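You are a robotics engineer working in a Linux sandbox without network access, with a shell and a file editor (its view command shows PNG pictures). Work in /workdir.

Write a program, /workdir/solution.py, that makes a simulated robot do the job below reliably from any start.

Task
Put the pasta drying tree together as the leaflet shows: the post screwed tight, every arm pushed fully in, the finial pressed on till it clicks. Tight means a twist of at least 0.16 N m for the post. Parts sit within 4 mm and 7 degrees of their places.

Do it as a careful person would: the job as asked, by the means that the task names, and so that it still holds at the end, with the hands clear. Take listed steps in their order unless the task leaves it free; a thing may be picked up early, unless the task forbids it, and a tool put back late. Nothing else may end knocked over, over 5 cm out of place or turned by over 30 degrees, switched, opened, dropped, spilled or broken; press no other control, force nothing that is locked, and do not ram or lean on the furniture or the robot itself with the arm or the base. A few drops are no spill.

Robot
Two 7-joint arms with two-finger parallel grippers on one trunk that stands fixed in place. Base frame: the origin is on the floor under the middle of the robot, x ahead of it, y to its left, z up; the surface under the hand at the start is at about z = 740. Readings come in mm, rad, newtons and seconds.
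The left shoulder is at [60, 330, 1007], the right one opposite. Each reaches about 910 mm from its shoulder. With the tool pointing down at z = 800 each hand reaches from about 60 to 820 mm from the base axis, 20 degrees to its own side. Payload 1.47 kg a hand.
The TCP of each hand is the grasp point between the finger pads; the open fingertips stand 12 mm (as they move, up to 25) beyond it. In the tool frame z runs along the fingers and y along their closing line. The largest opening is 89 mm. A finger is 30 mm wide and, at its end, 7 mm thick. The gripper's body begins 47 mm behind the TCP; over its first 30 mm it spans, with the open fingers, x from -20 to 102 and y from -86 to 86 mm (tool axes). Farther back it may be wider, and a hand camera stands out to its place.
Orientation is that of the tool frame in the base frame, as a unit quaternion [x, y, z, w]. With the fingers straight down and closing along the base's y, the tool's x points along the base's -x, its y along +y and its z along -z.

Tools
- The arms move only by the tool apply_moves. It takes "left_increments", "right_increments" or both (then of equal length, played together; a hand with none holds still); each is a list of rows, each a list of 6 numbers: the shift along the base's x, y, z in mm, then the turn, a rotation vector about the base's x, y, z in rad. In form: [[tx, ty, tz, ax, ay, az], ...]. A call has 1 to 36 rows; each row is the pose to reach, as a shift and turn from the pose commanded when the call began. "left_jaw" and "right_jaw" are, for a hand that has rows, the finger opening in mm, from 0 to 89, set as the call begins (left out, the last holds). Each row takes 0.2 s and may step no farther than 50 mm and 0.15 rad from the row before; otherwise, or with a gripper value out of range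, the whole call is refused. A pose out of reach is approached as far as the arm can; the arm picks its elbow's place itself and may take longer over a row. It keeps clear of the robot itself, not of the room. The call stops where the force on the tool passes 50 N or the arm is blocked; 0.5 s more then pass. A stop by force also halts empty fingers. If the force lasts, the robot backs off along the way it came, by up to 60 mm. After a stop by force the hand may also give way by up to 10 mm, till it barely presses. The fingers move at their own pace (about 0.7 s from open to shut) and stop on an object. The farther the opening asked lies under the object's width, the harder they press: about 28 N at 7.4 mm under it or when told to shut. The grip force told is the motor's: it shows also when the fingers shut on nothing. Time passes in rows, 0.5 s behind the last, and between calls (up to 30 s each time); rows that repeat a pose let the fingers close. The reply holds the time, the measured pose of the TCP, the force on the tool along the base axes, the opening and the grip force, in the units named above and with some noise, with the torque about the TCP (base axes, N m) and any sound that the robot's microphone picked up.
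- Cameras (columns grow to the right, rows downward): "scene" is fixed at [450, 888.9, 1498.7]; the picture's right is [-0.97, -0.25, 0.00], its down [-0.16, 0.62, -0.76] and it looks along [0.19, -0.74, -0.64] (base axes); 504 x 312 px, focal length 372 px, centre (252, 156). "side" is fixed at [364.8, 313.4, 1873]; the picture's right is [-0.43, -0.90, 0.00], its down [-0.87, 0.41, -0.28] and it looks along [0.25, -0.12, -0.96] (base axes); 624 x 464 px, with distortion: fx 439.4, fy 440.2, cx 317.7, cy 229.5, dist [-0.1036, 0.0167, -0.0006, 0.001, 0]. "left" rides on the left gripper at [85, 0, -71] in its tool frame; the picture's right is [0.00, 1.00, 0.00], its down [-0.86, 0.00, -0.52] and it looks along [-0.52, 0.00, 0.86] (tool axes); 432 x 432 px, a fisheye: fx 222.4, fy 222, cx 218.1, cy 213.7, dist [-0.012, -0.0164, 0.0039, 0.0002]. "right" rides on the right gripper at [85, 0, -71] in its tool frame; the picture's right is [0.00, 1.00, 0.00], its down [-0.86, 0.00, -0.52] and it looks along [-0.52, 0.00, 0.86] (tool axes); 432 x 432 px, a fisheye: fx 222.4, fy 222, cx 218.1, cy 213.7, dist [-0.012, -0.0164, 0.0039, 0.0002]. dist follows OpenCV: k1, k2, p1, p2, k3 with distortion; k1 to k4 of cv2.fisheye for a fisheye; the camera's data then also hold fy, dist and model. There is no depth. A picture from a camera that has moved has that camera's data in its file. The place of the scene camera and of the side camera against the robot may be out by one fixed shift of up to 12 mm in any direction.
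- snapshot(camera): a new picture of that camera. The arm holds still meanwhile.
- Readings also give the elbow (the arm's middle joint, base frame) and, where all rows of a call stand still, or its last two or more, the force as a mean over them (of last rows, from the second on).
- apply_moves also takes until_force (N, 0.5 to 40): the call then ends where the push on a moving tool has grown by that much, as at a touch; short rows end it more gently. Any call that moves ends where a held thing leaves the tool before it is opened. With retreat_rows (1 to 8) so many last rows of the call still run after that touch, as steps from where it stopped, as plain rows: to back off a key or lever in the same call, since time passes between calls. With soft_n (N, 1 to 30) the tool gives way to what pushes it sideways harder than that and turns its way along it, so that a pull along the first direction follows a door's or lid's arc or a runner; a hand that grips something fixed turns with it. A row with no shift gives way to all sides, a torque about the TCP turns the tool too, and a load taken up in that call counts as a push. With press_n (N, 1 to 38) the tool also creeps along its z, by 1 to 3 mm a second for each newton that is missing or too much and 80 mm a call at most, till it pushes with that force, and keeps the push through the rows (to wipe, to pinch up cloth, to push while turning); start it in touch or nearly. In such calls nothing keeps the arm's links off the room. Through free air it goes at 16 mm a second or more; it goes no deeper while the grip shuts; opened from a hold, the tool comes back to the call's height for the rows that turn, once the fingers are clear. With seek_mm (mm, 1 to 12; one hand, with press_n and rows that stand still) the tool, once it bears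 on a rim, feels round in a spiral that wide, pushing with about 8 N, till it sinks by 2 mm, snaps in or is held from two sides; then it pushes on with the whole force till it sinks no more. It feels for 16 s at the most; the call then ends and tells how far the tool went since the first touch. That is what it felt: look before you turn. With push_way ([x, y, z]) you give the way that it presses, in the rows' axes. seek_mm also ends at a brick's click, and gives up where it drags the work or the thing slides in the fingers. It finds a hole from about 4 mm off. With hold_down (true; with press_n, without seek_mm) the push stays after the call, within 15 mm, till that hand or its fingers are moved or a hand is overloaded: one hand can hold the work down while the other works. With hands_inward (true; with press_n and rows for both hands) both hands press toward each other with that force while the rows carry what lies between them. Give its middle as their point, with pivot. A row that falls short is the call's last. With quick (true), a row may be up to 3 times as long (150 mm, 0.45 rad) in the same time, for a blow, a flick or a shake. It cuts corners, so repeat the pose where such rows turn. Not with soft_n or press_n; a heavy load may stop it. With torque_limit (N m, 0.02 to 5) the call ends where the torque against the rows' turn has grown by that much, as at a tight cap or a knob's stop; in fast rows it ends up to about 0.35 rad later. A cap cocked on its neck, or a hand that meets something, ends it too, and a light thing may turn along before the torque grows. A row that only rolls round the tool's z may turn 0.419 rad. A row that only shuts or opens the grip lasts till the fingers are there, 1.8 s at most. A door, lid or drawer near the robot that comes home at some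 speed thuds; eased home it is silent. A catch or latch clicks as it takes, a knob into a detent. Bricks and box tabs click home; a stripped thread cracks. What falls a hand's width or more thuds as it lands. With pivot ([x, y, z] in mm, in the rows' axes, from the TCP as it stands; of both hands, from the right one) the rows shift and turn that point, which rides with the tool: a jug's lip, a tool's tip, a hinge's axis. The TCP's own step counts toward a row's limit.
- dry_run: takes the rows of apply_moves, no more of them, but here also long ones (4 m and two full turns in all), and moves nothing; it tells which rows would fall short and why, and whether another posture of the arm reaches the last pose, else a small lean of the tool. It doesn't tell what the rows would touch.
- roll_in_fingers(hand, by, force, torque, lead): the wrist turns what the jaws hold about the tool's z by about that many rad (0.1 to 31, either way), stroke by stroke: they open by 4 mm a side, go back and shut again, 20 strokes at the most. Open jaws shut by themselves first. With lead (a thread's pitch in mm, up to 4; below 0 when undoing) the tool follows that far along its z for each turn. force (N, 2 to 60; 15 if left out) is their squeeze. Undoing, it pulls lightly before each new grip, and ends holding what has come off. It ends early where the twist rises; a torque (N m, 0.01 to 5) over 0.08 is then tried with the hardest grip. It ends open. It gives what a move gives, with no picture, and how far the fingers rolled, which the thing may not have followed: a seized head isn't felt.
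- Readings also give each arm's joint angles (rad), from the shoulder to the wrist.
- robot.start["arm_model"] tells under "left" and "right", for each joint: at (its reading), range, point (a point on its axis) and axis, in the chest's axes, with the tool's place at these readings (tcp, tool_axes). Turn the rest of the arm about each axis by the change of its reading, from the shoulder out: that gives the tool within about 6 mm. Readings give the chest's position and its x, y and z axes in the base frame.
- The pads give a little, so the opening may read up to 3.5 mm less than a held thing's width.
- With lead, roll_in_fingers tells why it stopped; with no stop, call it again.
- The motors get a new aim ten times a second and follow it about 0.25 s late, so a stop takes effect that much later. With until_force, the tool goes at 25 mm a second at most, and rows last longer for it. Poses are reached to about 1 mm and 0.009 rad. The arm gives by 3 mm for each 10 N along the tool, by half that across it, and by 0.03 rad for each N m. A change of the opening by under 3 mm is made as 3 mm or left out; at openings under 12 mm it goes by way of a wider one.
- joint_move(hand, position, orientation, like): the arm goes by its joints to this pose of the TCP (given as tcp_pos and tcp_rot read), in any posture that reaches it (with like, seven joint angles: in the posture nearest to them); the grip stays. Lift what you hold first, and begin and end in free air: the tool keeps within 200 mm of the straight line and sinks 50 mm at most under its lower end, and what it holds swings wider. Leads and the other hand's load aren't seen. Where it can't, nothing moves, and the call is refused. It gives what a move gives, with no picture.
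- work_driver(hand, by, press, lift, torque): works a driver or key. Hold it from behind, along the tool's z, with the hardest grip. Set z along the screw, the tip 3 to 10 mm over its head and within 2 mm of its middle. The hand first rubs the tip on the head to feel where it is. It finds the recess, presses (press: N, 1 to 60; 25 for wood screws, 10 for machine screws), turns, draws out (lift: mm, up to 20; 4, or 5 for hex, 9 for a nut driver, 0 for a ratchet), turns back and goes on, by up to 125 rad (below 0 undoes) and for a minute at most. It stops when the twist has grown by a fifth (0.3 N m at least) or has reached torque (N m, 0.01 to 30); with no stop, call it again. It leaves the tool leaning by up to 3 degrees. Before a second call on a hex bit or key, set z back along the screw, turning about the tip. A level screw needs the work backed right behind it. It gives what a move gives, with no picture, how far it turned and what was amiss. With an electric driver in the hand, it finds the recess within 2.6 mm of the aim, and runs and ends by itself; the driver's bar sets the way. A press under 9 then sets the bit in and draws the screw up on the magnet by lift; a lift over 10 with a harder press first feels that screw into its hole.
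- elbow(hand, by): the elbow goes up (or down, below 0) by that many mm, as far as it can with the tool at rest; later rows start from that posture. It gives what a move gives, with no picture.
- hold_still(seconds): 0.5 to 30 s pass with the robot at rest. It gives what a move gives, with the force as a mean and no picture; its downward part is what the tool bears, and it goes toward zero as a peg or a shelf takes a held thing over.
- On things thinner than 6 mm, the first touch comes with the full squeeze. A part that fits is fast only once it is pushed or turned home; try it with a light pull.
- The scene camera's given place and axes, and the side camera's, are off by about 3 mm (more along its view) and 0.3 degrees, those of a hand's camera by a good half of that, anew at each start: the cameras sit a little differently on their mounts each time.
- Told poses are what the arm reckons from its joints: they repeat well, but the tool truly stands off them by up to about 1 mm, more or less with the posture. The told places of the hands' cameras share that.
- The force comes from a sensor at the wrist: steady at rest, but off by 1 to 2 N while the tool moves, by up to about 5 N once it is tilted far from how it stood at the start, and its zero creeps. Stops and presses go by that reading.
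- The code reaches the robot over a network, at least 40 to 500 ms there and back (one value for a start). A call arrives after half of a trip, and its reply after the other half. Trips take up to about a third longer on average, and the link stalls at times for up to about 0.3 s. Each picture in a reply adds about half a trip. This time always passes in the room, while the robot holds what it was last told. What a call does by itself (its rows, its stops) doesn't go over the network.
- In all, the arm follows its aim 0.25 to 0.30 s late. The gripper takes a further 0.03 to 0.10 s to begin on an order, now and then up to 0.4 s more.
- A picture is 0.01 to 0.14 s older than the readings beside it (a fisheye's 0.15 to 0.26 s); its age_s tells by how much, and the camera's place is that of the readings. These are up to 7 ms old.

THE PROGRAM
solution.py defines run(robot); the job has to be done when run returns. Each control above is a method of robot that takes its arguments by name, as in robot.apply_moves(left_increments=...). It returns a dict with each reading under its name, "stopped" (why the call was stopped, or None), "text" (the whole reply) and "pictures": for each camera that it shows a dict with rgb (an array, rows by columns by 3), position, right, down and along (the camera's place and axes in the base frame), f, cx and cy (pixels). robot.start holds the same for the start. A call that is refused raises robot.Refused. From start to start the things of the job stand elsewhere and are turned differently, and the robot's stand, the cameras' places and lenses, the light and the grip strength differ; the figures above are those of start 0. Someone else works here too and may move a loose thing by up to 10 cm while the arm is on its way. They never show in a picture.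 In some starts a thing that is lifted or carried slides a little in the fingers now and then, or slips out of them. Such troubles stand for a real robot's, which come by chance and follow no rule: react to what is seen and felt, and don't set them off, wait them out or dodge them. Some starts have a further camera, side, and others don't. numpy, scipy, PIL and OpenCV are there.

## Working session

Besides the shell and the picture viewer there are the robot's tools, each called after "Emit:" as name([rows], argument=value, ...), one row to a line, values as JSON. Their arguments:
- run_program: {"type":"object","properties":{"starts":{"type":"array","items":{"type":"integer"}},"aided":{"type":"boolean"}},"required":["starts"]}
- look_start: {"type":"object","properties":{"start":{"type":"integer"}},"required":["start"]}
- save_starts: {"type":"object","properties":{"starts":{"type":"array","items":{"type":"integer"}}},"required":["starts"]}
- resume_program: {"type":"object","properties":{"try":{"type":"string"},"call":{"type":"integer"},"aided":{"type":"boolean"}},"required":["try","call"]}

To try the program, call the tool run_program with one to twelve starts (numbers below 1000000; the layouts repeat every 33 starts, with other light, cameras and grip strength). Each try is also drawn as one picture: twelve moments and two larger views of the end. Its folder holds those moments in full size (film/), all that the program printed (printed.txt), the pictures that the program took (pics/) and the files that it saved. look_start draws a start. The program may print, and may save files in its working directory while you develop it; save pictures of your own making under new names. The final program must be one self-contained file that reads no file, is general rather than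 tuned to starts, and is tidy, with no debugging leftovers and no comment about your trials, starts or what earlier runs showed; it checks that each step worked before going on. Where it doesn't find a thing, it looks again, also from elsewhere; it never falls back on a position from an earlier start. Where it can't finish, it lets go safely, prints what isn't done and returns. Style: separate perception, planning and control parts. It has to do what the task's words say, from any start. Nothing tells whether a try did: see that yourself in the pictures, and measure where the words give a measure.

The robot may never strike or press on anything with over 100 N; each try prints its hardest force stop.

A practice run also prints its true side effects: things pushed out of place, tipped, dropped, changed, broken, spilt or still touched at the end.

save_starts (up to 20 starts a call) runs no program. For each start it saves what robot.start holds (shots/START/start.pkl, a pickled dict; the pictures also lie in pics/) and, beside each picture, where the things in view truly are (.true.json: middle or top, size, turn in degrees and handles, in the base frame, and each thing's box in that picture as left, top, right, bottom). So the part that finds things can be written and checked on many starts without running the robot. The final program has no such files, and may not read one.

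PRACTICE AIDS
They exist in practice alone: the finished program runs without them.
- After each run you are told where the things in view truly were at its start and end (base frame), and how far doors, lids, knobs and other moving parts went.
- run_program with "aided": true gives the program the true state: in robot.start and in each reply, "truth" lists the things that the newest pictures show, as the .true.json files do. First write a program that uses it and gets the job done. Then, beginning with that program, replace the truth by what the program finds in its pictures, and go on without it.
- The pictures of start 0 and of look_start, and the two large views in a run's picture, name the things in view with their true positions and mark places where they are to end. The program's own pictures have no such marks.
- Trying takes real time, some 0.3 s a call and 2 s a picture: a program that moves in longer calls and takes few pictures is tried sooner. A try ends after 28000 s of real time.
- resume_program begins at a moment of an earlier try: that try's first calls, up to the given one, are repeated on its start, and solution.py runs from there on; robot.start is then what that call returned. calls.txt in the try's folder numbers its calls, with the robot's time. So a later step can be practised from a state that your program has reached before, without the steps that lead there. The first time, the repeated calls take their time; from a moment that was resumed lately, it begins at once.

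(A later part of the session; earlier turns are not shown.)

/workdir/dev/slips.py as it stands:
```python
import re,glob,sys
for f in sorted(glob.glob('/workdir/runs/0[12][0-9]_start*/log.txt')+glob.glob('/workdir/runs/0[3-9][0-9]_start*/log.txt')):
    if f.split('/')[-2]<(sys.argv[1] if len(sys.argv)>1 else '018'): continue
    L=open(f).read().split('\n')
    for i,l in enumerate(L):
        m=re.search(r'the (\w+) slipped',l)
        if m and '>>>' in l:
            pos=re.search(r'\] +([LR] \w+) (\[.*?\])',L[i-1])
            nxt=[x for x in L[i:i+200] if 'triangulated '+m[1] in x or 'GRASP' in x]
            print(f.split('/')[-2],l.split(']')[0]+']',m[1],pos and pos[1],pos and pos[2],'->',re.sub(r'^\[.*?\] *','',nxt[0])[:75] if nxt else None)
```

Emit:
run_program(starts=[13,14,17,18,20,21], aided=true)

```text
start 13: the program ran to its end; ended at 457 s after 260 calls; force stops 0; side effects: none; picture: runs/024_start13/film.png
truly, at the start (base frame, mm): round tree base middle [779.0, -64.0, 759.0], turned -158.0 degrees; drilled head middle [480.0, -172.0, 826.0], turned -162.0 degrees; dowel arm middle [510.0, 263.0, 760.0], turned -123.0 degrees; dowel arm middle [551.0, -283.0, 760.0], turned -100.0 degrees; dowel arm middle [547.0, 239.0, 760.0], turned -123.0 degrees; dowel arm middle [594.0, -290.0, 760.0], turned -100.0 degrees; dowel arm middle [584.0, 215.0, 760.0], turned -123.0 degrees; dowel arm middle [637.0, -298.0, 760.0], turned -100.0 degrees; dowel arm middle [621.0, 191.0, 760.0], turned -123.0 degrees; dowel arm middle [681.0, -305.0, 760.0], turned -100.0 degrees; post middle [591.0, -22.0, 761.0], turned 72.0 degrees; ball finial middle [467.0, -293.0, 758.0], turned 92.0 degrees; dowel rest middle [565.0,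 227.0, 750.0], turned -123.0 degrees; dowel rest middle [616.0, -294.0, 750.0], turned -100.0 degrees
truly, at the end (base frame, mm): round tree base middle [515.0, -39.0, 759.0], turned -159.0 degrees; drilled head middle [514.0, -39.0, 962.0], turned -139.0 degrees; dowel arm middle [510.0, 263.0, 760.0], turned -123.0 degrees; dowel arm middle [551.0, -283.0, 760.0], turned -100.0 degrees; dowel arm middle [547.0, 239.0, 760.0], turned -123.0 degrees; dowel arm middle [594.0, -290.0, 760.0], turned -100.0 degrees; dowel arm middle [584.0, 215.0, 760.0], turned -123.0 degrees; dowel arm middle [637.0, -298.0, 760.0], turned -100.0 degrees; dowel arm middle [621.0, 191.0, 760.0], turned -123.0 degrees; dowel arm middle [681.0, -305.0, 760.0], turned -100.0 degrees; post middle [515.0, -39.0, 833.0], turned 158.0 degrees; ball finial middle [467.0, -293.0, 758.0], turned 92.0 degrees
The post is tight, at 0.24 N m.
(test drop)
Setback: the head slipped out of the fingers.
Setback: the head is not where it was.
Setback: the head is not where it was.
Setback: the head is not where it was.
Setback: the head is not where it was.
Setback: the head is not where it was.
Setback: the right arm refused: it found no way there; nothing moved.
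Setback: the head is not where it was.
Setback: the head is not where it was.
Setback: the head is not where it was.
Not done: the head is not on the post; only 0 of 8 arms are in; the arms have not been looked over; the finial is not on the head; the finial has not clicked.

start 14: the program ran to its end; ended at 1022 s after 546 calls; force stops 0; side effects: none; picture: runs/024_start14/film.png
truly, at the start (base frame, mm): round tree base middle [656.0, -20.0, 759.0], turned 105.0 degrees; drilled head middle [855.0, -183.0, 826.0], turned 2.0 degrees; dowel arm middle [449.0, 331.0, 760.0], turned -88.0 degrees; dowel arm middle [498.0, -252.0, 760.0], turned -89.0 degrees; dowel arm middle [493.0, 332.0, 760.0], turned -88.0 degrees; dowel arm middle [542.0, -251.0, 760.0], turned -89.0 degrees; dowel arm middle [537.0, 333.0, 760.0], turned -88.0 degrees; dowel arm middle [586.0, -250.0, 760.0], turned -89.0 degrees; dowel arm middle [581.0, 334.0, 760.0], turned -88.0 degrees; dowel arm middle [630.0, -250.0, 760.0], turned -89.0 degrees; post middle [760.0, 180.0, 761.0], turned -100.0 degrees; ball finial middle [456.0, 128.0, 758.0], turned 151.0 degrees; dowel rest middle [564.0, -251.0, 750.0], turned -89.0 degrees; dowel rest middle [515.0, 332.0, 750.0], turned -88.0 degrees
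truly, at the end (base frame, mm): round tree base middle [542.0, -2.0, 759.0], turned 155.0 degrees; drilled head middle [542.0, -2.0, 962.0], turned -132.0 degrees; dowel arm middle [489.0, 46.0, 1006.0], turned -42.0 degrees; dowel arm middle [470.0, -7.0, 926.0], turned -176.0 degrees; dowel arm middle [539.0, 70.0, 958.0], turned -87.0 degrees; dowel arm middle [596.0, -49.0, 942.0], turned -41.0 degrees; dowel arm middle [613.0, 3.0, 990.0], turned -177.0 degrees; dowel arm middle [547.0, -73.0, 1022.0], turned -86.0 degrees; dowel arm middle [494.0, -55.0, 974.0], turned 48.0 degrees; dowel arm middle [590.0, 53.0, 909.0], turned 48.0 degrees; post middle [542.0, -2.0, 833.0], turned 33.0 degrees; ball finial middle [542.0, -2.0, 1056.0], turned -119.0 degrees; dowel rest middle [515.0, 332.0, 750.0], turned -88.0 degrees
Setback: the post slipped out of the fingers.
The post is tight, at 0.24 N m.
(test drop)
Setback: the head slipped out of the fingers.
Setback: the head slipped out of the fingers.
(test drop)
Setback: the arm slipped out of the fingers.
Setback: the left arm has no clear way.
Setback: the left arm has no clear way.
The finial has clicked.
The tree is put together.

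start 17: the program ran to its end; ended at 755 s after 379 calls; force stops 0; side effects: none; picture: runs/024_start17/film.png
truly, at the start (base frame, mm): round tree base middle [467.0, -75.0, 759.0], turned -144.0 degrees; drilled head middle [748.0, 10.0, 826.0], turned -177.0 degrees; dowel arm middle [470.0, 174.0, 760.0], turned -82.0 degrees; dowel arm middle [420.0, -369.0, 760.0], turned -65.0 degrees; dowel arm middle [513.0, 180.0, 760.0], turned -82.0 degrees; dowel arm middle [460.0, -351.0, 760.0], turned -65.0 degrees; dowel arm middle [557.0, 186.0, 760.0], turned -82.0 degrees; dowel arm middle [500.0, -332.0, 760.0], turned -65.0 degrees; dowel arm middle [601.0, 193.0, 760.0], turned -82.0 degrees; dowel arm middle [540.0, -314.0, 760.0], turned -65.0 degrees; post middle [393.0, 144.0, 761.0], turned 115.0 degrees; ball finial middle [683.0, -72.0, 758.0], turned 164.0 degrees; dowel rest middle [535.0, 183.0, 750.0], turned -82.0 degrees; dowel rest middle [480.0, -341.0, 750.0], turned -65.0 degrees; leaflet middle [757.0, 308.0, 873.0], turned -89.0 degrees
truly, at the end (base frame, mm): round tree base middle [472.0, -71.0, 759.0], turned -72.0 degrees; drilled head middle [472.0, -71.0, 962.0], turned -176.0 degrees; dowel arm middle [470.0, 174.0, 760.0], turned -82.0 degrees; dowel arm middle [420.0, -369.0, 760.0], turned -65.0 degrees; dowel arm middle [513.0, 180.0, 760.0], turned -82.0 degrees; dowel arm middle [460.0, -351.0, 760.0], turned -65.0 degrees; dowel arm middle [557.0, 186.0, 760.0], turned -82.0 degrees; dowel arm middle [500.0, -332.0, 760.0], turned -65.0 degrees; dowel arm middle [601.0, 193.0, 760.0], turned -82.0 degrees; dowel arm middle [540.0, -314.0, 760.0], turned -65.0 degrees; post middle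 [472.0, -71.0, 833.0], turned 133.0 degrees; ball finial middle [683.0, -72.0, 758.0], turned 164.0 degrees; dowel rest middle [480.0, -341.0, 750.0], turned -65.0 degrees
Setback: the post does not get tight.
The post is tight, at 0.23 N m.
(test drop)
Setback: the head slipped out of the fingers.
Setback: the head cannot be found.
Setback: the head cannot be found.
Setback: the head cannot be found.
Setback: the head cannot be found.
Setback: the head cannot be found.
Setback: the head cannot be found.
Setback: the head cannot be found.
Setback: the head is not where it was.
Setback: the head cannot be found.
Not done: the head is not on the post; only 0 of 8 arms are in; the arms have not been looked over; the finial is not on the head; the finial has not clicked.

start 18: the program ran to its end; ended at 482 s after 265 calls; force stops 0; side effects: none; picture: runs/024_start18/film.png
truly, at the start (base frame, mm): round tree base middle [470.0, 178.0, 759.0], turned -151.0 degrees; drilled head middle [741.0, 125.0, 826.0], turned 117.0 degrees; dowel arm middle [600.0, 463.0, 760.0], turned -118.0 degrees; dowel arm middle [524.0, -173.0, 760.0], turned -102.0 degrees; dowel arm middle [639.0, 443.0, 760.0], turned -118.0 degrees; dowel arm middle [567.0, -182.0, 760.0], turned -102.0 degrees; dowel arm middle [678.0, 422.0, 760.0], turned -118.0 degrees; dowel arm middle [610.0, -191.0, 760.0], turned -102.0 degrees; dowel arm middle [717.0, 401.0, 760.0], turned -118.0 degrees; dowel arm middle [653.0, -200.0, 760.0], turned -102.0 degrees; post middle [620.0, -2.0, 761.0], turned -176.0 degrees; ball finial middle [420.0, -236.0, 758.0], turned 19.0 degrees; dowel rest middle [588.0, -187.0, 750.0], turned -102.0 degrees; dowel rest middle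 [659.0, 432.0, 750.0], turned -118.0 degrees
truly, at the end (base frame, mm): round tree base middle [469.0, 93.0, 759.0], turned 88.0 degrees; drilled head middle [469.0, 93.0, 962.0], turned 95.0 degrees; dowel arm middle [600.0, 463.0, 760.0], turned -118.0 degrees; dowel arm middle [524.0, -173.0, 760.0], turned -102.0 degrees; dowel arm middle [639.0, 443.0, 760.0], turned -118.0 degrees; dowel arm middle [567.0, -182.0, 760.0], turned -102.0 degrees; dowel arm middle [678.0, 422.0, 760.0], turned -118.0 degrees; dowel arm middle [610.0, -191.0, 760.0], turned -102.0 degrees; dowel arm middle [717.0, 401.0, 760.0], turned -118.0 degrees; dowel arm middle [653.0, -200.0, 760.0], turned -102.0 degrees; post middle [469.0, 93.0, 833.0], turned -62.0 degrees; ball finial middle [420.0, -236.0, 758.0], turned 19.0 degrees
The post is tight, at 0.27 N m.
(test drop)
Setback: the head slipped out of the fingers.
Setback: the head is not where it was.
Setback: the head is not where it was.
Setback: the head is not where it was.
Setback: the head is not where it was.
Setback: the head is not where it was.
Setback: the head is not where it was.
Setback: the head is not where it was.
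Setback: the head is not where it was.
Setback: the head is not where it was.
Not done: the head is not on the post; only 0 of 8 arms are in; the arms have not been looked over; the finial is not on the head; the finial has not clicked.

start 20: the program ran to its end; ended at 775 s after 479 calls; force stops 0; side effects: none; picture: runs/024_start20/film.png
truly, at the start (base frame, mm): round tree base middle [527.0, 26.0, 759.0], turned -92.0 degrees; drilled head middle [689.0, -95.0, 826.0], turned -83.0 degrees; dowel arm middle [365.0, 261.0, 760.0], turned -76.0 degrees; dowel arm middle [537.0, -291.0, 760.0], turned -56.0 degrees; dowel arm middle [408.0, 272.0, 760.0], turned -76.0 degrees; dowel arm middle [574.0, -266.0, 760.0], turned -56.0 degrees; dowel arm middle [451.0, 283.0, 760.0], turned -76.0 degrees; dowel arm middle [610.0, -242.0, 760.0], turned -56.0 degrees; dowel arm middle [493.0, 294.0, 760.0], turned -76.0 degrees; dowel arm middle [647.0, -217.0, 760.0], turned -56.0 degrees; post middle [611.0, 221.0, 761.0], turned -155.0 degrees; ball finial middle [361.0, -142.0, 758.0], turned -82.0 degrees; dowel rest middle [429.0, 277.0, 750.0], turned -76.0 degrees; dowel rest middle [592.0, -254.0, 750.0], turned -56.0 degrees
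truly, at the end (base frame, mm): round tree base middle [530.0, 26.0, 759.0], turned -107.0 degrees; drilled head middle [530.0, 26.0, 962.0], turned -158.0 degrees; dowel arm middle [505.0, 93.0, 1006.0], turned -70.0 degrees; dowel arm middle [464.0, 53.0, 926.0], turned 157.0 degrees; dowel arm middle [595.0, -2.0, 990.0], turned 157.0 degrees; dowel arm middle [596.0, 53.0, 910.0], turned 22.0 degrees; dowel arm middle [463.0, 0.0, 974.0], turned 21.0 degrees; dowel arm middle [556.0, -41.0, 942.0], turned -68.0 degrees; dowel arm middle [559.0, 91.0, 958.0], turned -114.0 degrees; dowel arm middle [504.0, -41.0, 1022.0], turned -111.0 degrees; post middle [530.0, 26.0, 833.0], turned 61.0 degrees; ball finial middle [530.0, 26.0, 1056.0], turned 150.0 degrees; dowel rest middle [429.0, 277.0, 750.0], turned -76.0 degrees
The post is tight, at 0.29 N m.
(test drop)
Setback: the head slipped out of the fingers.
(test drop)
Setback: the arm slipped out of the fingers.
Setback: the arm slipped out of the fingers.
(test drop)
Setback: the finial slipped out of the fingers.
Setback: the finial is not where it was.
The finial has clicked.
The tree is put together.

start 21: the program ran to its end; ended at 1393 s after 789 calls; force stops 0; side effects: pt knob on the floor; picture: runs/024_start21/film.png
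truly, at the start (base frame, mm): round tree base middle [696.0, 100.0, 759.0], turned 81.0 degrees; drilled head middle [497.0, -26.0, 826.0], turned 60.0 degrees; dowel arm middle [650.0, 363.0, 760.0], turned -93.0 degrees; dowel arm middle [664.0, -190.0, 760.0], turned -62.0 degrees; dowel arm middle [694.0, 360.0, 760.0], turned -93.0 degrees; dowel arm middle [703.0, -169.0, 760.0], turned -62.0 degrees; dowel arm middle [738.0, 358.0, 760.0], turned -93.0 degrees; dowel arm middle [741.0, -148.0, 760.0], turned -62.0 degrees; dowel arm middle [781.0, 355.0, 760.0], turned -93.0 degrees; dowel arm middle [780.0, -127.0, 760.0], turned -62.0 degrees; post middle [528.0, 279.0, 761.0], turned 148.0 degrees; ball finial middle [529.0, 138.0, 758.0], turned -147.0 degrees; dowel rest middle [722.0, -158.0, 750.0], turned -62.0 degrees
truly, at the end (base frame, mm): round tree base middle [539.0, -8.0, 759.0], turned 104.0 degrees; drilled head middle [539.0, -8.0, 962.0], turned -116.0 degrees; dowel arm middle [470.0, -30.0, 925.0], turned 18.0 degrees; dowel arm middle [518.0, 60.0, 958.0], turned 107.0 degrees; dowel arm middle [572.0, 57.0, 909.0], turned 64.0 degrees; dowel arm middle [507.0, -71.0, 974.0], turned -117.0 degrees; dowel arm middle [602.0, -41.0, 942.0], turned -28.0 degrees; dowel arm middle [607.0, 15.0, 990.0], turned 18.0 degrees; dowel arm middle [476.0, 25.0, 1006.0], turned 153.0 degrees; dowel arm middle [562.0, -75.0, 1022.0], turned -71.0 degrees; post middle [539.0, -8.0, 833.0], turned 92.0 degrees
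(test drop)
Setback: the head slipped out of the fingers.
The post is tight, at 0.24 N m.
(test drop)
Setback: the arm slipped out of the fingers.
Setback: the arm does not go into its hole.
Setback: the arm does not go into its hole.
(test drop)
Setback: the finial slipped out of the fingers.
Setback: the finial is not where it was.
Setback: the finial cannot be found.
Setback: the finial cannot be found.
Setback: the finial cannot be found.
Setback: the finial cannot be found.
Setback: the finial cannot be found.
Setback: the finial cannot be found.
Setback: the finial cannot be found.
Setback: the finial cannot be found.
Not done: the finial is not on the head; the finial has not clicked.
```

```bash
cd /workdir; python3 dev/slips.py 024; echo; grep -n "test drop head" -B6 -A22 runs/024_start13/log.txt | cut -c1-165 | grep -v snap | head -30; echo; grep -n "does not get tight" -B62 runs/024_start17/log.txt | cut -c1-140 | grep -v snap
```

```text
024_start13 [129 241] head R 2 [ 512.3  -37.3 1082. ] -> triangulated head [ 432.2 -167.5  761. ] [-43.4 -90.1   0. ] ERR [ -81.8 -1
024_start14 [27 58] post L 9 [712.4 129.2 945.7] -> triangulated post [772. 153. 761.] [  8.8 -99.6   0. ] ERR [-0.  0.  0.]
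024_start14 [141 288] head R 2 [ 826.1 -183.   977.8] -> triangulated head [ 879.5 -289.8  761. ] [ 37.8 -92.6   0. ] ERR [ 1.5 -0.8
024_start14 [161 326] head R J [ 786.5 -364.3  863.2] -> triangulated head [ 820.3 -353.1  761. ] [-58.7 -80.9   0. ] ERR [ 1.3 -0.1
024_start14 [314 598] arm R 2 [ 550.1 -146.   977.1] -> triangulated arm [ 569.2 -117.   767.7] [ 0.1 99.4 10.5] ERR [ 0.2  1.  -0.
024_start17 [164 357] head R 2 [ 465.8  -75.2 1085.4] -> None
024_start18 [102 203] head L 2 [ 465.3   93.8 1084.5] -> triangulated head [ 655.3 -285.2  761. ] [-38.9  92.1   0. ] ERR [ 185.3 -3
024_start20 [90 171] head R 2 [688.  -94.6 973.7] -> triangulated head [687.8 -97.1 822.6] [  0.   0. 100.] ERR [-1.2 -2.1 -3.4]
024_start20 [226 384] arm R 2 [ 568.2 -280.6  978.3] -> triangulated arm [ 560.2 -253.1  749.5] [75.1 65.8  5.5] ERR [ 0.2 -0.1 -0.
024_start20 [361 596] arm R 3 [ 573.9 -267.1  810.1] -> triangulated arm [ 579.4 -274.4  760. ] [-55.8  83.    0. ] ERR [ 0.4 -1.4 
024_start20 [423 691] finial R 2 [ 361.  -142.2  839.5] -> triangulated finial [ 362.4 -141.6  758. ] [  0.   0. 100.] ERR [ 0.4 -0.6 
024_start21 [16 34] head L 2 [539.6 399.9 967.7] -> triangulated head [541.3 397.1 822.3] [  0.   0. 100.] ERR [ 1.3 -0.9 -3.7]
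024_start21 [238 470] arm L 2 [557.7 168.7 977.8] -> triangulated arm [559.5 154.1 756.7] [ 10.9  98.  -16.6] ERR [ 2.5  2.1 -2.
024_start21 [567 1027] finial L 2 [ 540.1   -3.9 1117.7] -> triangulated finial [ 441.8 -425.1  782. ] [98.6 16.9  0. ] ERR [604.8 -16.

173-[123 234]   R J [ 507.  -105.9 1100.7] F [-0.4  0.  -1. ] Tz 0.0 w 42.1   Jerr 0.06
174-[124 235]   R J [ 513.   -39.2 1081.6] F [-0.5 -0.1 -1.1] Tz -0.01 w 42.1   Jerr 0.01
176-[125 235]     fit base share 1.00 moved [-0.5  3.2  0. ] turn 0.0 at [512.7 -36.9 740. ] ERR [-2.3  2.1  0. ]
177-[126 237]   R 2 [ 512.3  -37.2 1081.3] F [-0.4 -0.3 -1. ] Tz 0.0 w 42.1  
178-[127 238]   R 2 [ 512.4  -37.3 1082.1] F [-0.5 -0.2 -1. ] Tz 0.0 w 42.1  
179:[127 238] !!! test drop head
180-[128 239]   R 2 [ 512.3  -37.2 1082. ] F [-0.5 -0.2  0. ] Tz 0.0 w 64.4  
181-[129 241]   R 2 [ 512.3  -37.3 1082. ] F [-0.5 -0.2  0. ] Tz 0.01 w 0.0  
182-[129 241] >>> Setback: the head slipped out of the fingers.
183-[129 241] == take_stock
184-[130 242]   R 1 [ 512.3  -37.3 1082. ] F [-0.5 -0.2  0. ] Tz 0.0 w 60.0  
185-[131 243]   R 2 [ 512.9  -36.3 1082. ] F [-0.6 -0.1 -0.1] Tz 0.0 w 60.0  
186-[132 245]   R J [ 353.9 -290.6 1145. ] F [-0.2 -0.4 -0.4] Tz 0.03 w 60.0   Jerr 0.01
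189-[134 245]     find head 826 | 0.86 [1022.8 -638.2] ERR [ 508.8 -599.2 -136. ]
190-[134 245]     find head 761
192-[135 245]     find head 826 | 1.64 [ 451.2 -142.6] ERR [ -62.8 -103.6 -136. ]
193-[135 245]     find head 761 | 1.72 [ 432.2 -167.5] ERR [ -81.8 -128.5 -201. ]
194-[135 245] == inspect
195-[136 250]   R J [ 507.8 -216.9  825.2] F [-0.6  1.3 -1.1] Tz 0.03 w 60.0   Jerr 0.03
197-[138 253]   R J [ 460.6 -184.4  884.4] F [-0.3  1.  -0.3] Tz 0.07 w 60.0   Jerr 0.04
198-[139 258]   R J [ 373.1 -107.9  826. ] F [0.8 0.1 1. ] Tz -0.04 w 60.0   Jerr 0.03
200-[140 258]     fit head share 0.07 moved [-1.4 -1.3  0. ] turn 0.4 at [468.1 -91.3 761. ] ERR [ -82.7 -130.  -201. ]
201-[140 258]     fit head share 0.08 moved [-0.5 -2.   0. ] turn 0.3 at [ 398.6 -237.9  761. ] ERR [ -78.4 -121.2 -201. ]

64-[35 75]   L 1 [466.9 -75.2 885. ] F [ 0.1 -0.2 -0.6] Tz 0.0 w 59.5  
65-[36 79]   L 15 [467.  -75.3 885.6] F [-0.4 -0.3 -0.8] Tz 0.01 w 59.5  
66-[37 81]   L 1 [466.4 -75.4 885.4] F [-0.7 -0.7 -0.8] Tz -0.01 w 41.6  
67-[38 82]   L 1 [466.4 -75.4 885.4] F [-2.3 -1.   1.6] Tz 0.01 w 41.6  
68-[39 86]   L 15 [466.3 -75.4 884.2] F [-1.8 -1.8 -0.2] Tz 0.03 w 41.6  
69-[40 87]   L 1 [466.7 -75.  884.1] F [-0.2 -0.2 -0.4] Tz 0.01 w 60.1  
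70-[41 91]   L 15 [466.8 -74.8 884. ] F [-0.2  0.  -0.7] Tz 0.0 w 60.1  
71-[42 93]   L 1 [466.1 -75.3 884.3] F [-0.6 -0.5 -0.9] Tz 0.0 w 41.6  
72-[43 94]   L 1 [466.1 -75.3 884.3] F [-0.8  0.2  1.2] Tz 0.0 w 41.6  
73-[44 98]   L 15 [466.2 -75.4 883.3] F [-1.8 -1.7 -0.3] Tz -0.04 w 41.6  
74-[45 100]   L 1 [466.9 -74.7 883.2] F [ 0.1 -0.5 -0.7] Tz 0.0 w 59.5  
75-[46 104]   L 15 [466.5 -75.2 883.3] F [ 0.3 -0.4 -0.5] Tz 0.01 w 59.5  
76-[47 106]   L 1 [466.4 -75.2 883.2] F [-1.8 -1.8 -0.2] Tz 0.0 w 41.6  
77-[48 107]   L 1 [466.4 -75.3 883.1] F [-1.3 -0.7  2. ] Tz -0.02 w 41.6  
78-[49 111]   L 15 [466.3 -75.4 882.3] F [-1.9 -1.6 -0.4] Tz -0.02 w 41.6  
79-[50 112]   L 1 [466.9 -75.  882.2] F [ 0.2 -0.4 -0.4] Tz 0.01 w 59.5  
80-[51 116]   L 15 [467.3 -75.  882.1] F [ 0.  -0.6 -0.7] Tz 0.0 w 59.5  
81-[52 118]   L 1 [466.5 -75.4 882. ] F [-2.  -1.2 -0.5] Tz 0.01 w 41.6  
82-[53 119]   L 1 [466.4 -75.5 881.9] F [-1.5 -0.1  1.3] Tz -0.02 w 41.6  
83-[54 124]   L 15 [466.7 -74.5 879.5] F [-0.5 -0.6 -0.4] Tz -0.03 w 41.6  
84-[55 126]   L 1 [466.8 -75.  880.9] F [ 0.1 -0.6 -0.4] Tz 0.0 w 59.5  
85-[56 130]   L 15 [466.9 -75.2 880.8] F [ 0.1 -0.2 -0.7] Tz 0.0 w 59.5  
86-[57 132]   L 1 [467.7 -74.9 880.9] F [ 2.1  1.  -0.2] Tz -0.04 w 41.6  
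87-[58 134]   L 1 [467.8 -74.9 880.9] F [1.5 1.4 1.4] Tz -0.04 w 41.6  
88-[59 138]   L 15 [466.8 -75.1 879.7] F [ 0.4 -0.4 -0.4] Tz -0.02 w 41.6  
89-[60 140]   L 1 [466.6 -75.  879.6] F [ 0.1 -0.5 -0.5] Tz 0.0 w 60.5  
90-[60 140] == tighten
91-[61 144]   L 12 [466.4 -75.  880.4] F [-0.3  0.  -0.6] Tz 0.0 w 60.5  
92-[62 146]   R 1 [ 354.  -290.2 1145.3] F [-0.3 -0.1 -0.4] Tz 0.02 w 0.0  
93-[63 148]   R J [ 425.6 -292.5 1020.6] F [-0.2  0.   0.5] Tz 0.0 w 0.0   Jerr 0.01
94-[64 151]   R J [ 537.5 -196.1  864.1] F [0.5 0.2 2. ] Tz 0.05 w 0.0   Jerr 0.01
95-[65 153]   R 4 [ 523.5 -174.2  823.8] F [0.5 0.  1.7] Tz 0.06 w 0.0  
96-[66 157]   R 18 [ 515.2 -159.6  790. ] F [ 0.5 -0.5  2.4] Tz 0.04 w 0.0 until_=3 STOP stopped in row 16 (right hand): the force on the to
97-[67 159]   R 5 [ 515.4 -159.7  789.7] F [-3.4 -2.7 14.5] Tz 0.11 w 0.0 press_=15  
98-[68 161]   L 1 [466.3 -75.1 880.9] F [-0.4  1.5 -0.1] Tz -0.02 w 41.2  
99-[69 162]   L 21 [465.8 -75.3 880.8] F [-0.7 -0.5 -0.9] Tz -0.06 w 41.2 torque=0.27 STOP stopped in row 2 (left hand): the torque grew by 
100-[70 163]   L 1 [466.4 -74.5 881.2] F [ 0.1 -0.2 -0.5] Tz -0.01 w 60.5  
101-[71 165]   L 1 [466.  -74.5 881.3] F [0.  0.7 1.5] Tz -0.02 w 41.2  
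102-[72 167]   L 21 [465.5 -74.6 880.7] F [ 0.7 -0.2 -0.7] Tz -0.12 w 41.6 torque=0.27 STOP stopped in row 2 (left hand): the torque grew by
103-[73 168]   L 1 [465.2 -74.6 880.9] F [ 0.1  0.  -0.7] Tz -0.01 w 59.5  
104-[74 170]   L 1 [465.7 -74.2 880.9] F [ 1.  -0.5 -0.8] Tz -0.02 w 41.2  
105-[75 171]   L 21 [465.6 -74.4 880.7] F [ 1.3 -0.8 -0.3] Tz -0.15 w 41.6 torque=0.27 STOP stopped in row 2 (left hand): the torque grew by
106-[76 172]   L 1 [465.4 -74.4 880.9] F [ 0.2 -0.3 -0.1] Tz -0.01 w 59.5  
107-[77 174]   L 1 [466.  -74.  880.8] F [ 1.3 -0.4 -0.1] Tz -0.02 w 41.6  
108-[78 176]   L 21 [466.  -74.  880.6] F [ 1.5 -0.8 -0.7] Tz -0.12 w 41.6 torque=0.27 STOP stopped in row 2 (left hand): the torque grew by
109-[79 177]   L 1 [465.8 -74.  880.8] F [ 0.2 -0.5 -0.3] Tz -0.01 w 59.5  
110-[80 179]   L 1 [465.8 -74.2 880.9] F [ 0.8 -1.2 -0.3] Tz -0.01 w 41.6  
111-[81 180]   L 21 [466.  -73.9 880.8] F [ 1.2  0.1 -0.5] Tz -0.13 w 41.6 torque=0.27 STOP stopped in row 2 (left hand): the torque grew by
112-[82 182]   L 1 [465.8 -73.9 881.1] F [ 0.1 -0.1 -0.5] Tz -0.01 w 59.5  
113-[83 184]   L 1 [465.8 -74.1 881.1] F [ 1.4 -0.4 -0.5] Tz -0.02 w 41.6  
114-[84 185]   L 21 [465.9 -74.  881.1] F [ 1.6  0.1 -0.8] Tz -0.12 w 41.6 torque=0.27 STOP stopped in row 2 (left hand): the torque grew by
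115-[85 186]   L 1 [465.6 -74.  881.3] F [ 0.1  0.  -0.6] Tz -0.01 w 59.5  
116-[86 188]   L 1 [465.7 -74.1 881.7] F [ 1.2 -0.3 -0.6] Tz -0.02 w 41.6  
117-[87 189]   L 21 [465.7 -74.  881.7] F [ 1.3  0.1 -0.4] Tz -0.11 w 41.6 torque=0.27 STOP stopped in row 2 (left hand): the torque grew by
118-[88 190]   L 1 [465.5 -74.  881.9] F [ 0.1  0.1 -0.4] Tz -0.01 w 59.5  
119-[89 192]   L 2 [465.3 -74.  882. ] F [-0.1 -0.3 -0.6] Tz -0.01 w 59.5  
120-[90 194]   L 1 [465.1 -74.4 882.3] F [0.2 0.3 1.7] Tz -0.01 w 41.6  
121-[91 195]   L 21 [465.1 -74.2 882.3] F [ 1.4 -0.5  0.4] Tz -0.13 w 41.6 torque=0.27 STOP stopped in row 2 (left hand): the torque grew by
122-[92 196]   L 1 [464.9 -74.2 882.4] F [ 0.2 -0.4 -0.1] Tz -0.01 w 59.5  
123-[93 198]   L 1 [465.  -74.4 882.7] F [ 0.7 -0.1  2. ] Tz -0.02 w 41.6  
124-[94 200]   L 21 [465.  -74.3 882.7] F [ 1.4 -0.6 -0.2] Tz -0.12 w 41.6 torque=0.27 STOP stopped in row 2 (left hand): the torque grew by
125-[95 201]   L 1 [465.4 -74.7 882.6] F [ 0.1 -0.4 -0.7] Tz -0.02 w 59.5  
126:[95 201] >>> Setback: the post does not get tight.
```

```bash
cd /workdir; grep -n "no clear way" -B14 runs/024_start14/log.txt | cut -c1-165 | grep -v snap | head -50; echo; grep -n "test drop finial" -B8 -A30 runs/024_start21/log.txt | cut -c1-165 | grep -v snap
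```

```text
768-[492 924] == fit_finial
769-[492 924] GRASP left finial [455.2 127.8 758. ] tilt 30 drop 11 sense 0 cost 1.7
770-[493 930]   L J [ 382.4  166.9 1003.7] F [-0.1  0.6  0.7] Tz -0.02 w 0.0   Jerr 0.03
771-[494 932]   L J [459.8 226.2 857.4] F [-0.6  0.5  0.7] Tz -0.02 w 0.0   Jerr 0.02
772-[495 934]   L J [436.5 138.7 843.2] F [-0.1  0.9  0.6] Tz -0.06 w 0.0   Jerr 0.17
773-[496 935]   L 1 [436.  138.8 843.3] F [0.3 0.8 0.8] Tz -0.06 w 56.0  
774-[497 936]   L 2 [438.8 137.2 832.1] F [0.  0.6 0.8] Tz -0.04 w 56.0  
776-[498 936]     fit finial share 0.94 moved [0.9 0.2 0. ] turn 0.0 at [456.1 128.  740. ] ERR [0.1 0.  0. ]
777-[499 938]   L 2 [439.8 137.6 831.9] F [-0.1  0.6  0.7] Tz -0.04 w 56.0  
778-[500 942]   L 15 [451.9 130.5 781.8] F [-0.2  0.9  0.8] Tz -0.05 w 56.0 until_=4  
779-[501 944]   L 1 [451.7 130.5 781.8] F [-0.1  0.8  0.9] Tz -0.05 w 32.0  
780-[502 945]   L 2 [451.2 130.8 799.3] F [0.  0.7 0.3] Tz -0.05 w 32.0  
781-[503 946]   L 4 [435.3 139.1 843.9] F [-0.7  0.7  0.7] Tz -0.04 w 32.0  
782:[503 946] >>> Setback: the left arm has no clear way.
783-[503 946] == take_stock
786-[505 946]     armpattern 50 was 49 [0.2 0.1 0.2 0.5 0.1 0.1 0.3 0.5]
787-[505 946] == fit_finial
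788:[505 946] >>> Setback: the left arm has no clear way.

810-[559 1016]   L 2 [529.8 144.3 799.6] F [-0.1  0.1  0.4] Tz -0.02 w 31.2  
811-[560 1018]   L 4 [531.4 166.4 843.4] F [-0.1  0.   0.2] Tz -0.02 w 31.2  
812-[561 1020]   L J [ 591.9  298.4 1016.7] F [-0.1  0.   0.1] Tz -0.01 w 31.2   Jerr 0.15
813-[562 1021]   L J [ 556.9   32.1 1117.1] F [-0.4 -0.1 -0.1] Tz 0.0 w 31.2   Jerr 0.06
814-[563 1022]   L J [ 540.9   -0.6 1118. ] F [-0.1  0.2  0.2] Tz -0.02 w 31.2   Jerr 0.09
816-[564 1022]     fit base share 1.00 moved [ 0.  -3.1  0. ] turn 0.0 at [540.5 -10.1 740. ] ERR [ 1.5 -2.1  0. ]
817-[565 1024]   L 2 [ 540.    -4.1 1117.7] F [0.1 0.  0.4] Tz -0.04 w 31.2  
818:[565 1024] !!! test drop finial
819-[566 1025]   L 2 [ 540.1   -3.9 1117.8] F [0.  0.  0.5] Tz -0.03 w 53.9  HEARD thud
820-[567 1027]   L 2 [ 540.1   -3.9 1117.7] F [0.1 0.  0.7] Tz -0.04 w 0.0  HEARD thud, thud
821-[567 1027] >>> Setback: the finial slipped out of the fingers.
822-[567 1027] == take_stock
823-[568 1028]   L 1 [ 540.1   -3.9 1117.7] F [0.1 0.1 0.5] Tz -0.03 w 49.9  
824-[569 1031]   L J [ 353.8  290.6 1145.2] F [0.  0.  0.1] Tz 0.01 w 49.9   Jerr 0.01
827-[571 1031]     find finial 758
828-[571 1031]     find finial 756
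829-[571 1031]     find finial 784
830-[571 1031]     find finial 782
832-[572 1031]     find finial 758
833-[572 1031]     find finial 756 | 0.88 [ 880.  -429.9] ERR [1043.   -20.9  738. ]
834-[572 1031]     find finial 784
835-[572 1031]     find finial 782 | 0.76 [ 856.1 -373.5] ERR [1019.1   35.5  764. ]
837-[573 1031]     find finial 758
838-[573 1031]     find finial 756 | 0.80 [514.1 150.8] 
839-[573 1031]     find finial 784
840-[573 1031]     find finial 782 | 0.67 [ 629.7 -181.7] 
841-[574 1036]   L J [ 564.9  420.7 1045. ] F [ 0.2  0.  -0.3] Tz 0.03 w 49.9   Jerr 0.01
843-[575 1036]     find finial 758
844-[575 1036]     find finial 756
845-[575 1036]     find finial 784
846-[575 1036]     find finial 782
847-[576 1038]   L J [ 353.7  289.9 1145.6] F [0.2 0.3 0.2] Tz -0.02 w 49.9   Jerr 0.01
848-[577 1040]   R J [ 564.9 -421.  1044.5] F [-1.5  0.2  0.5] Tz -0.03 w 0.0   Jerr 0.02
```

```bash
cd /workdir && wc -l src/*.py && cat build.sh && cat dev/stress.json && ls runs | tail -20
```

```text
   332 src/a_model.py
   682 src/b_perception.py
   543 src/c_planning.py
   171 src/d_control.py
   681 src/e_task.py
  2409 total
#!/bin/sh
# ./build.sh -> clean solution.py ; ./build.sh dev -> with logging hooks
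cd /workdir; cat src/[a-e]_*.py > solution.py
[ "$1" = dev ] && printf '\n\nexec(compile(open("/workdir/dev/hooks.py").read(), "hooks.py", "exec"))\n' >> solution.py
python3 -m py_compile solution.py && wc -l solution.py
{"head":{"carries":[1],"calls":[2,7]},"finial":{"carries":[1],"calls":[2,8]},"arm":{"carries":[4],"calls":[3,7]}}
020_start19
020_start29
020_start3
020_start7
021_start11
022_start11
023_start1
023_start10
023_start11
023_start12
023_start29
023_start4
023_start6
023_start8
024_start13
024_start14
024_start17
024_start18
024_start20
024_start21
```

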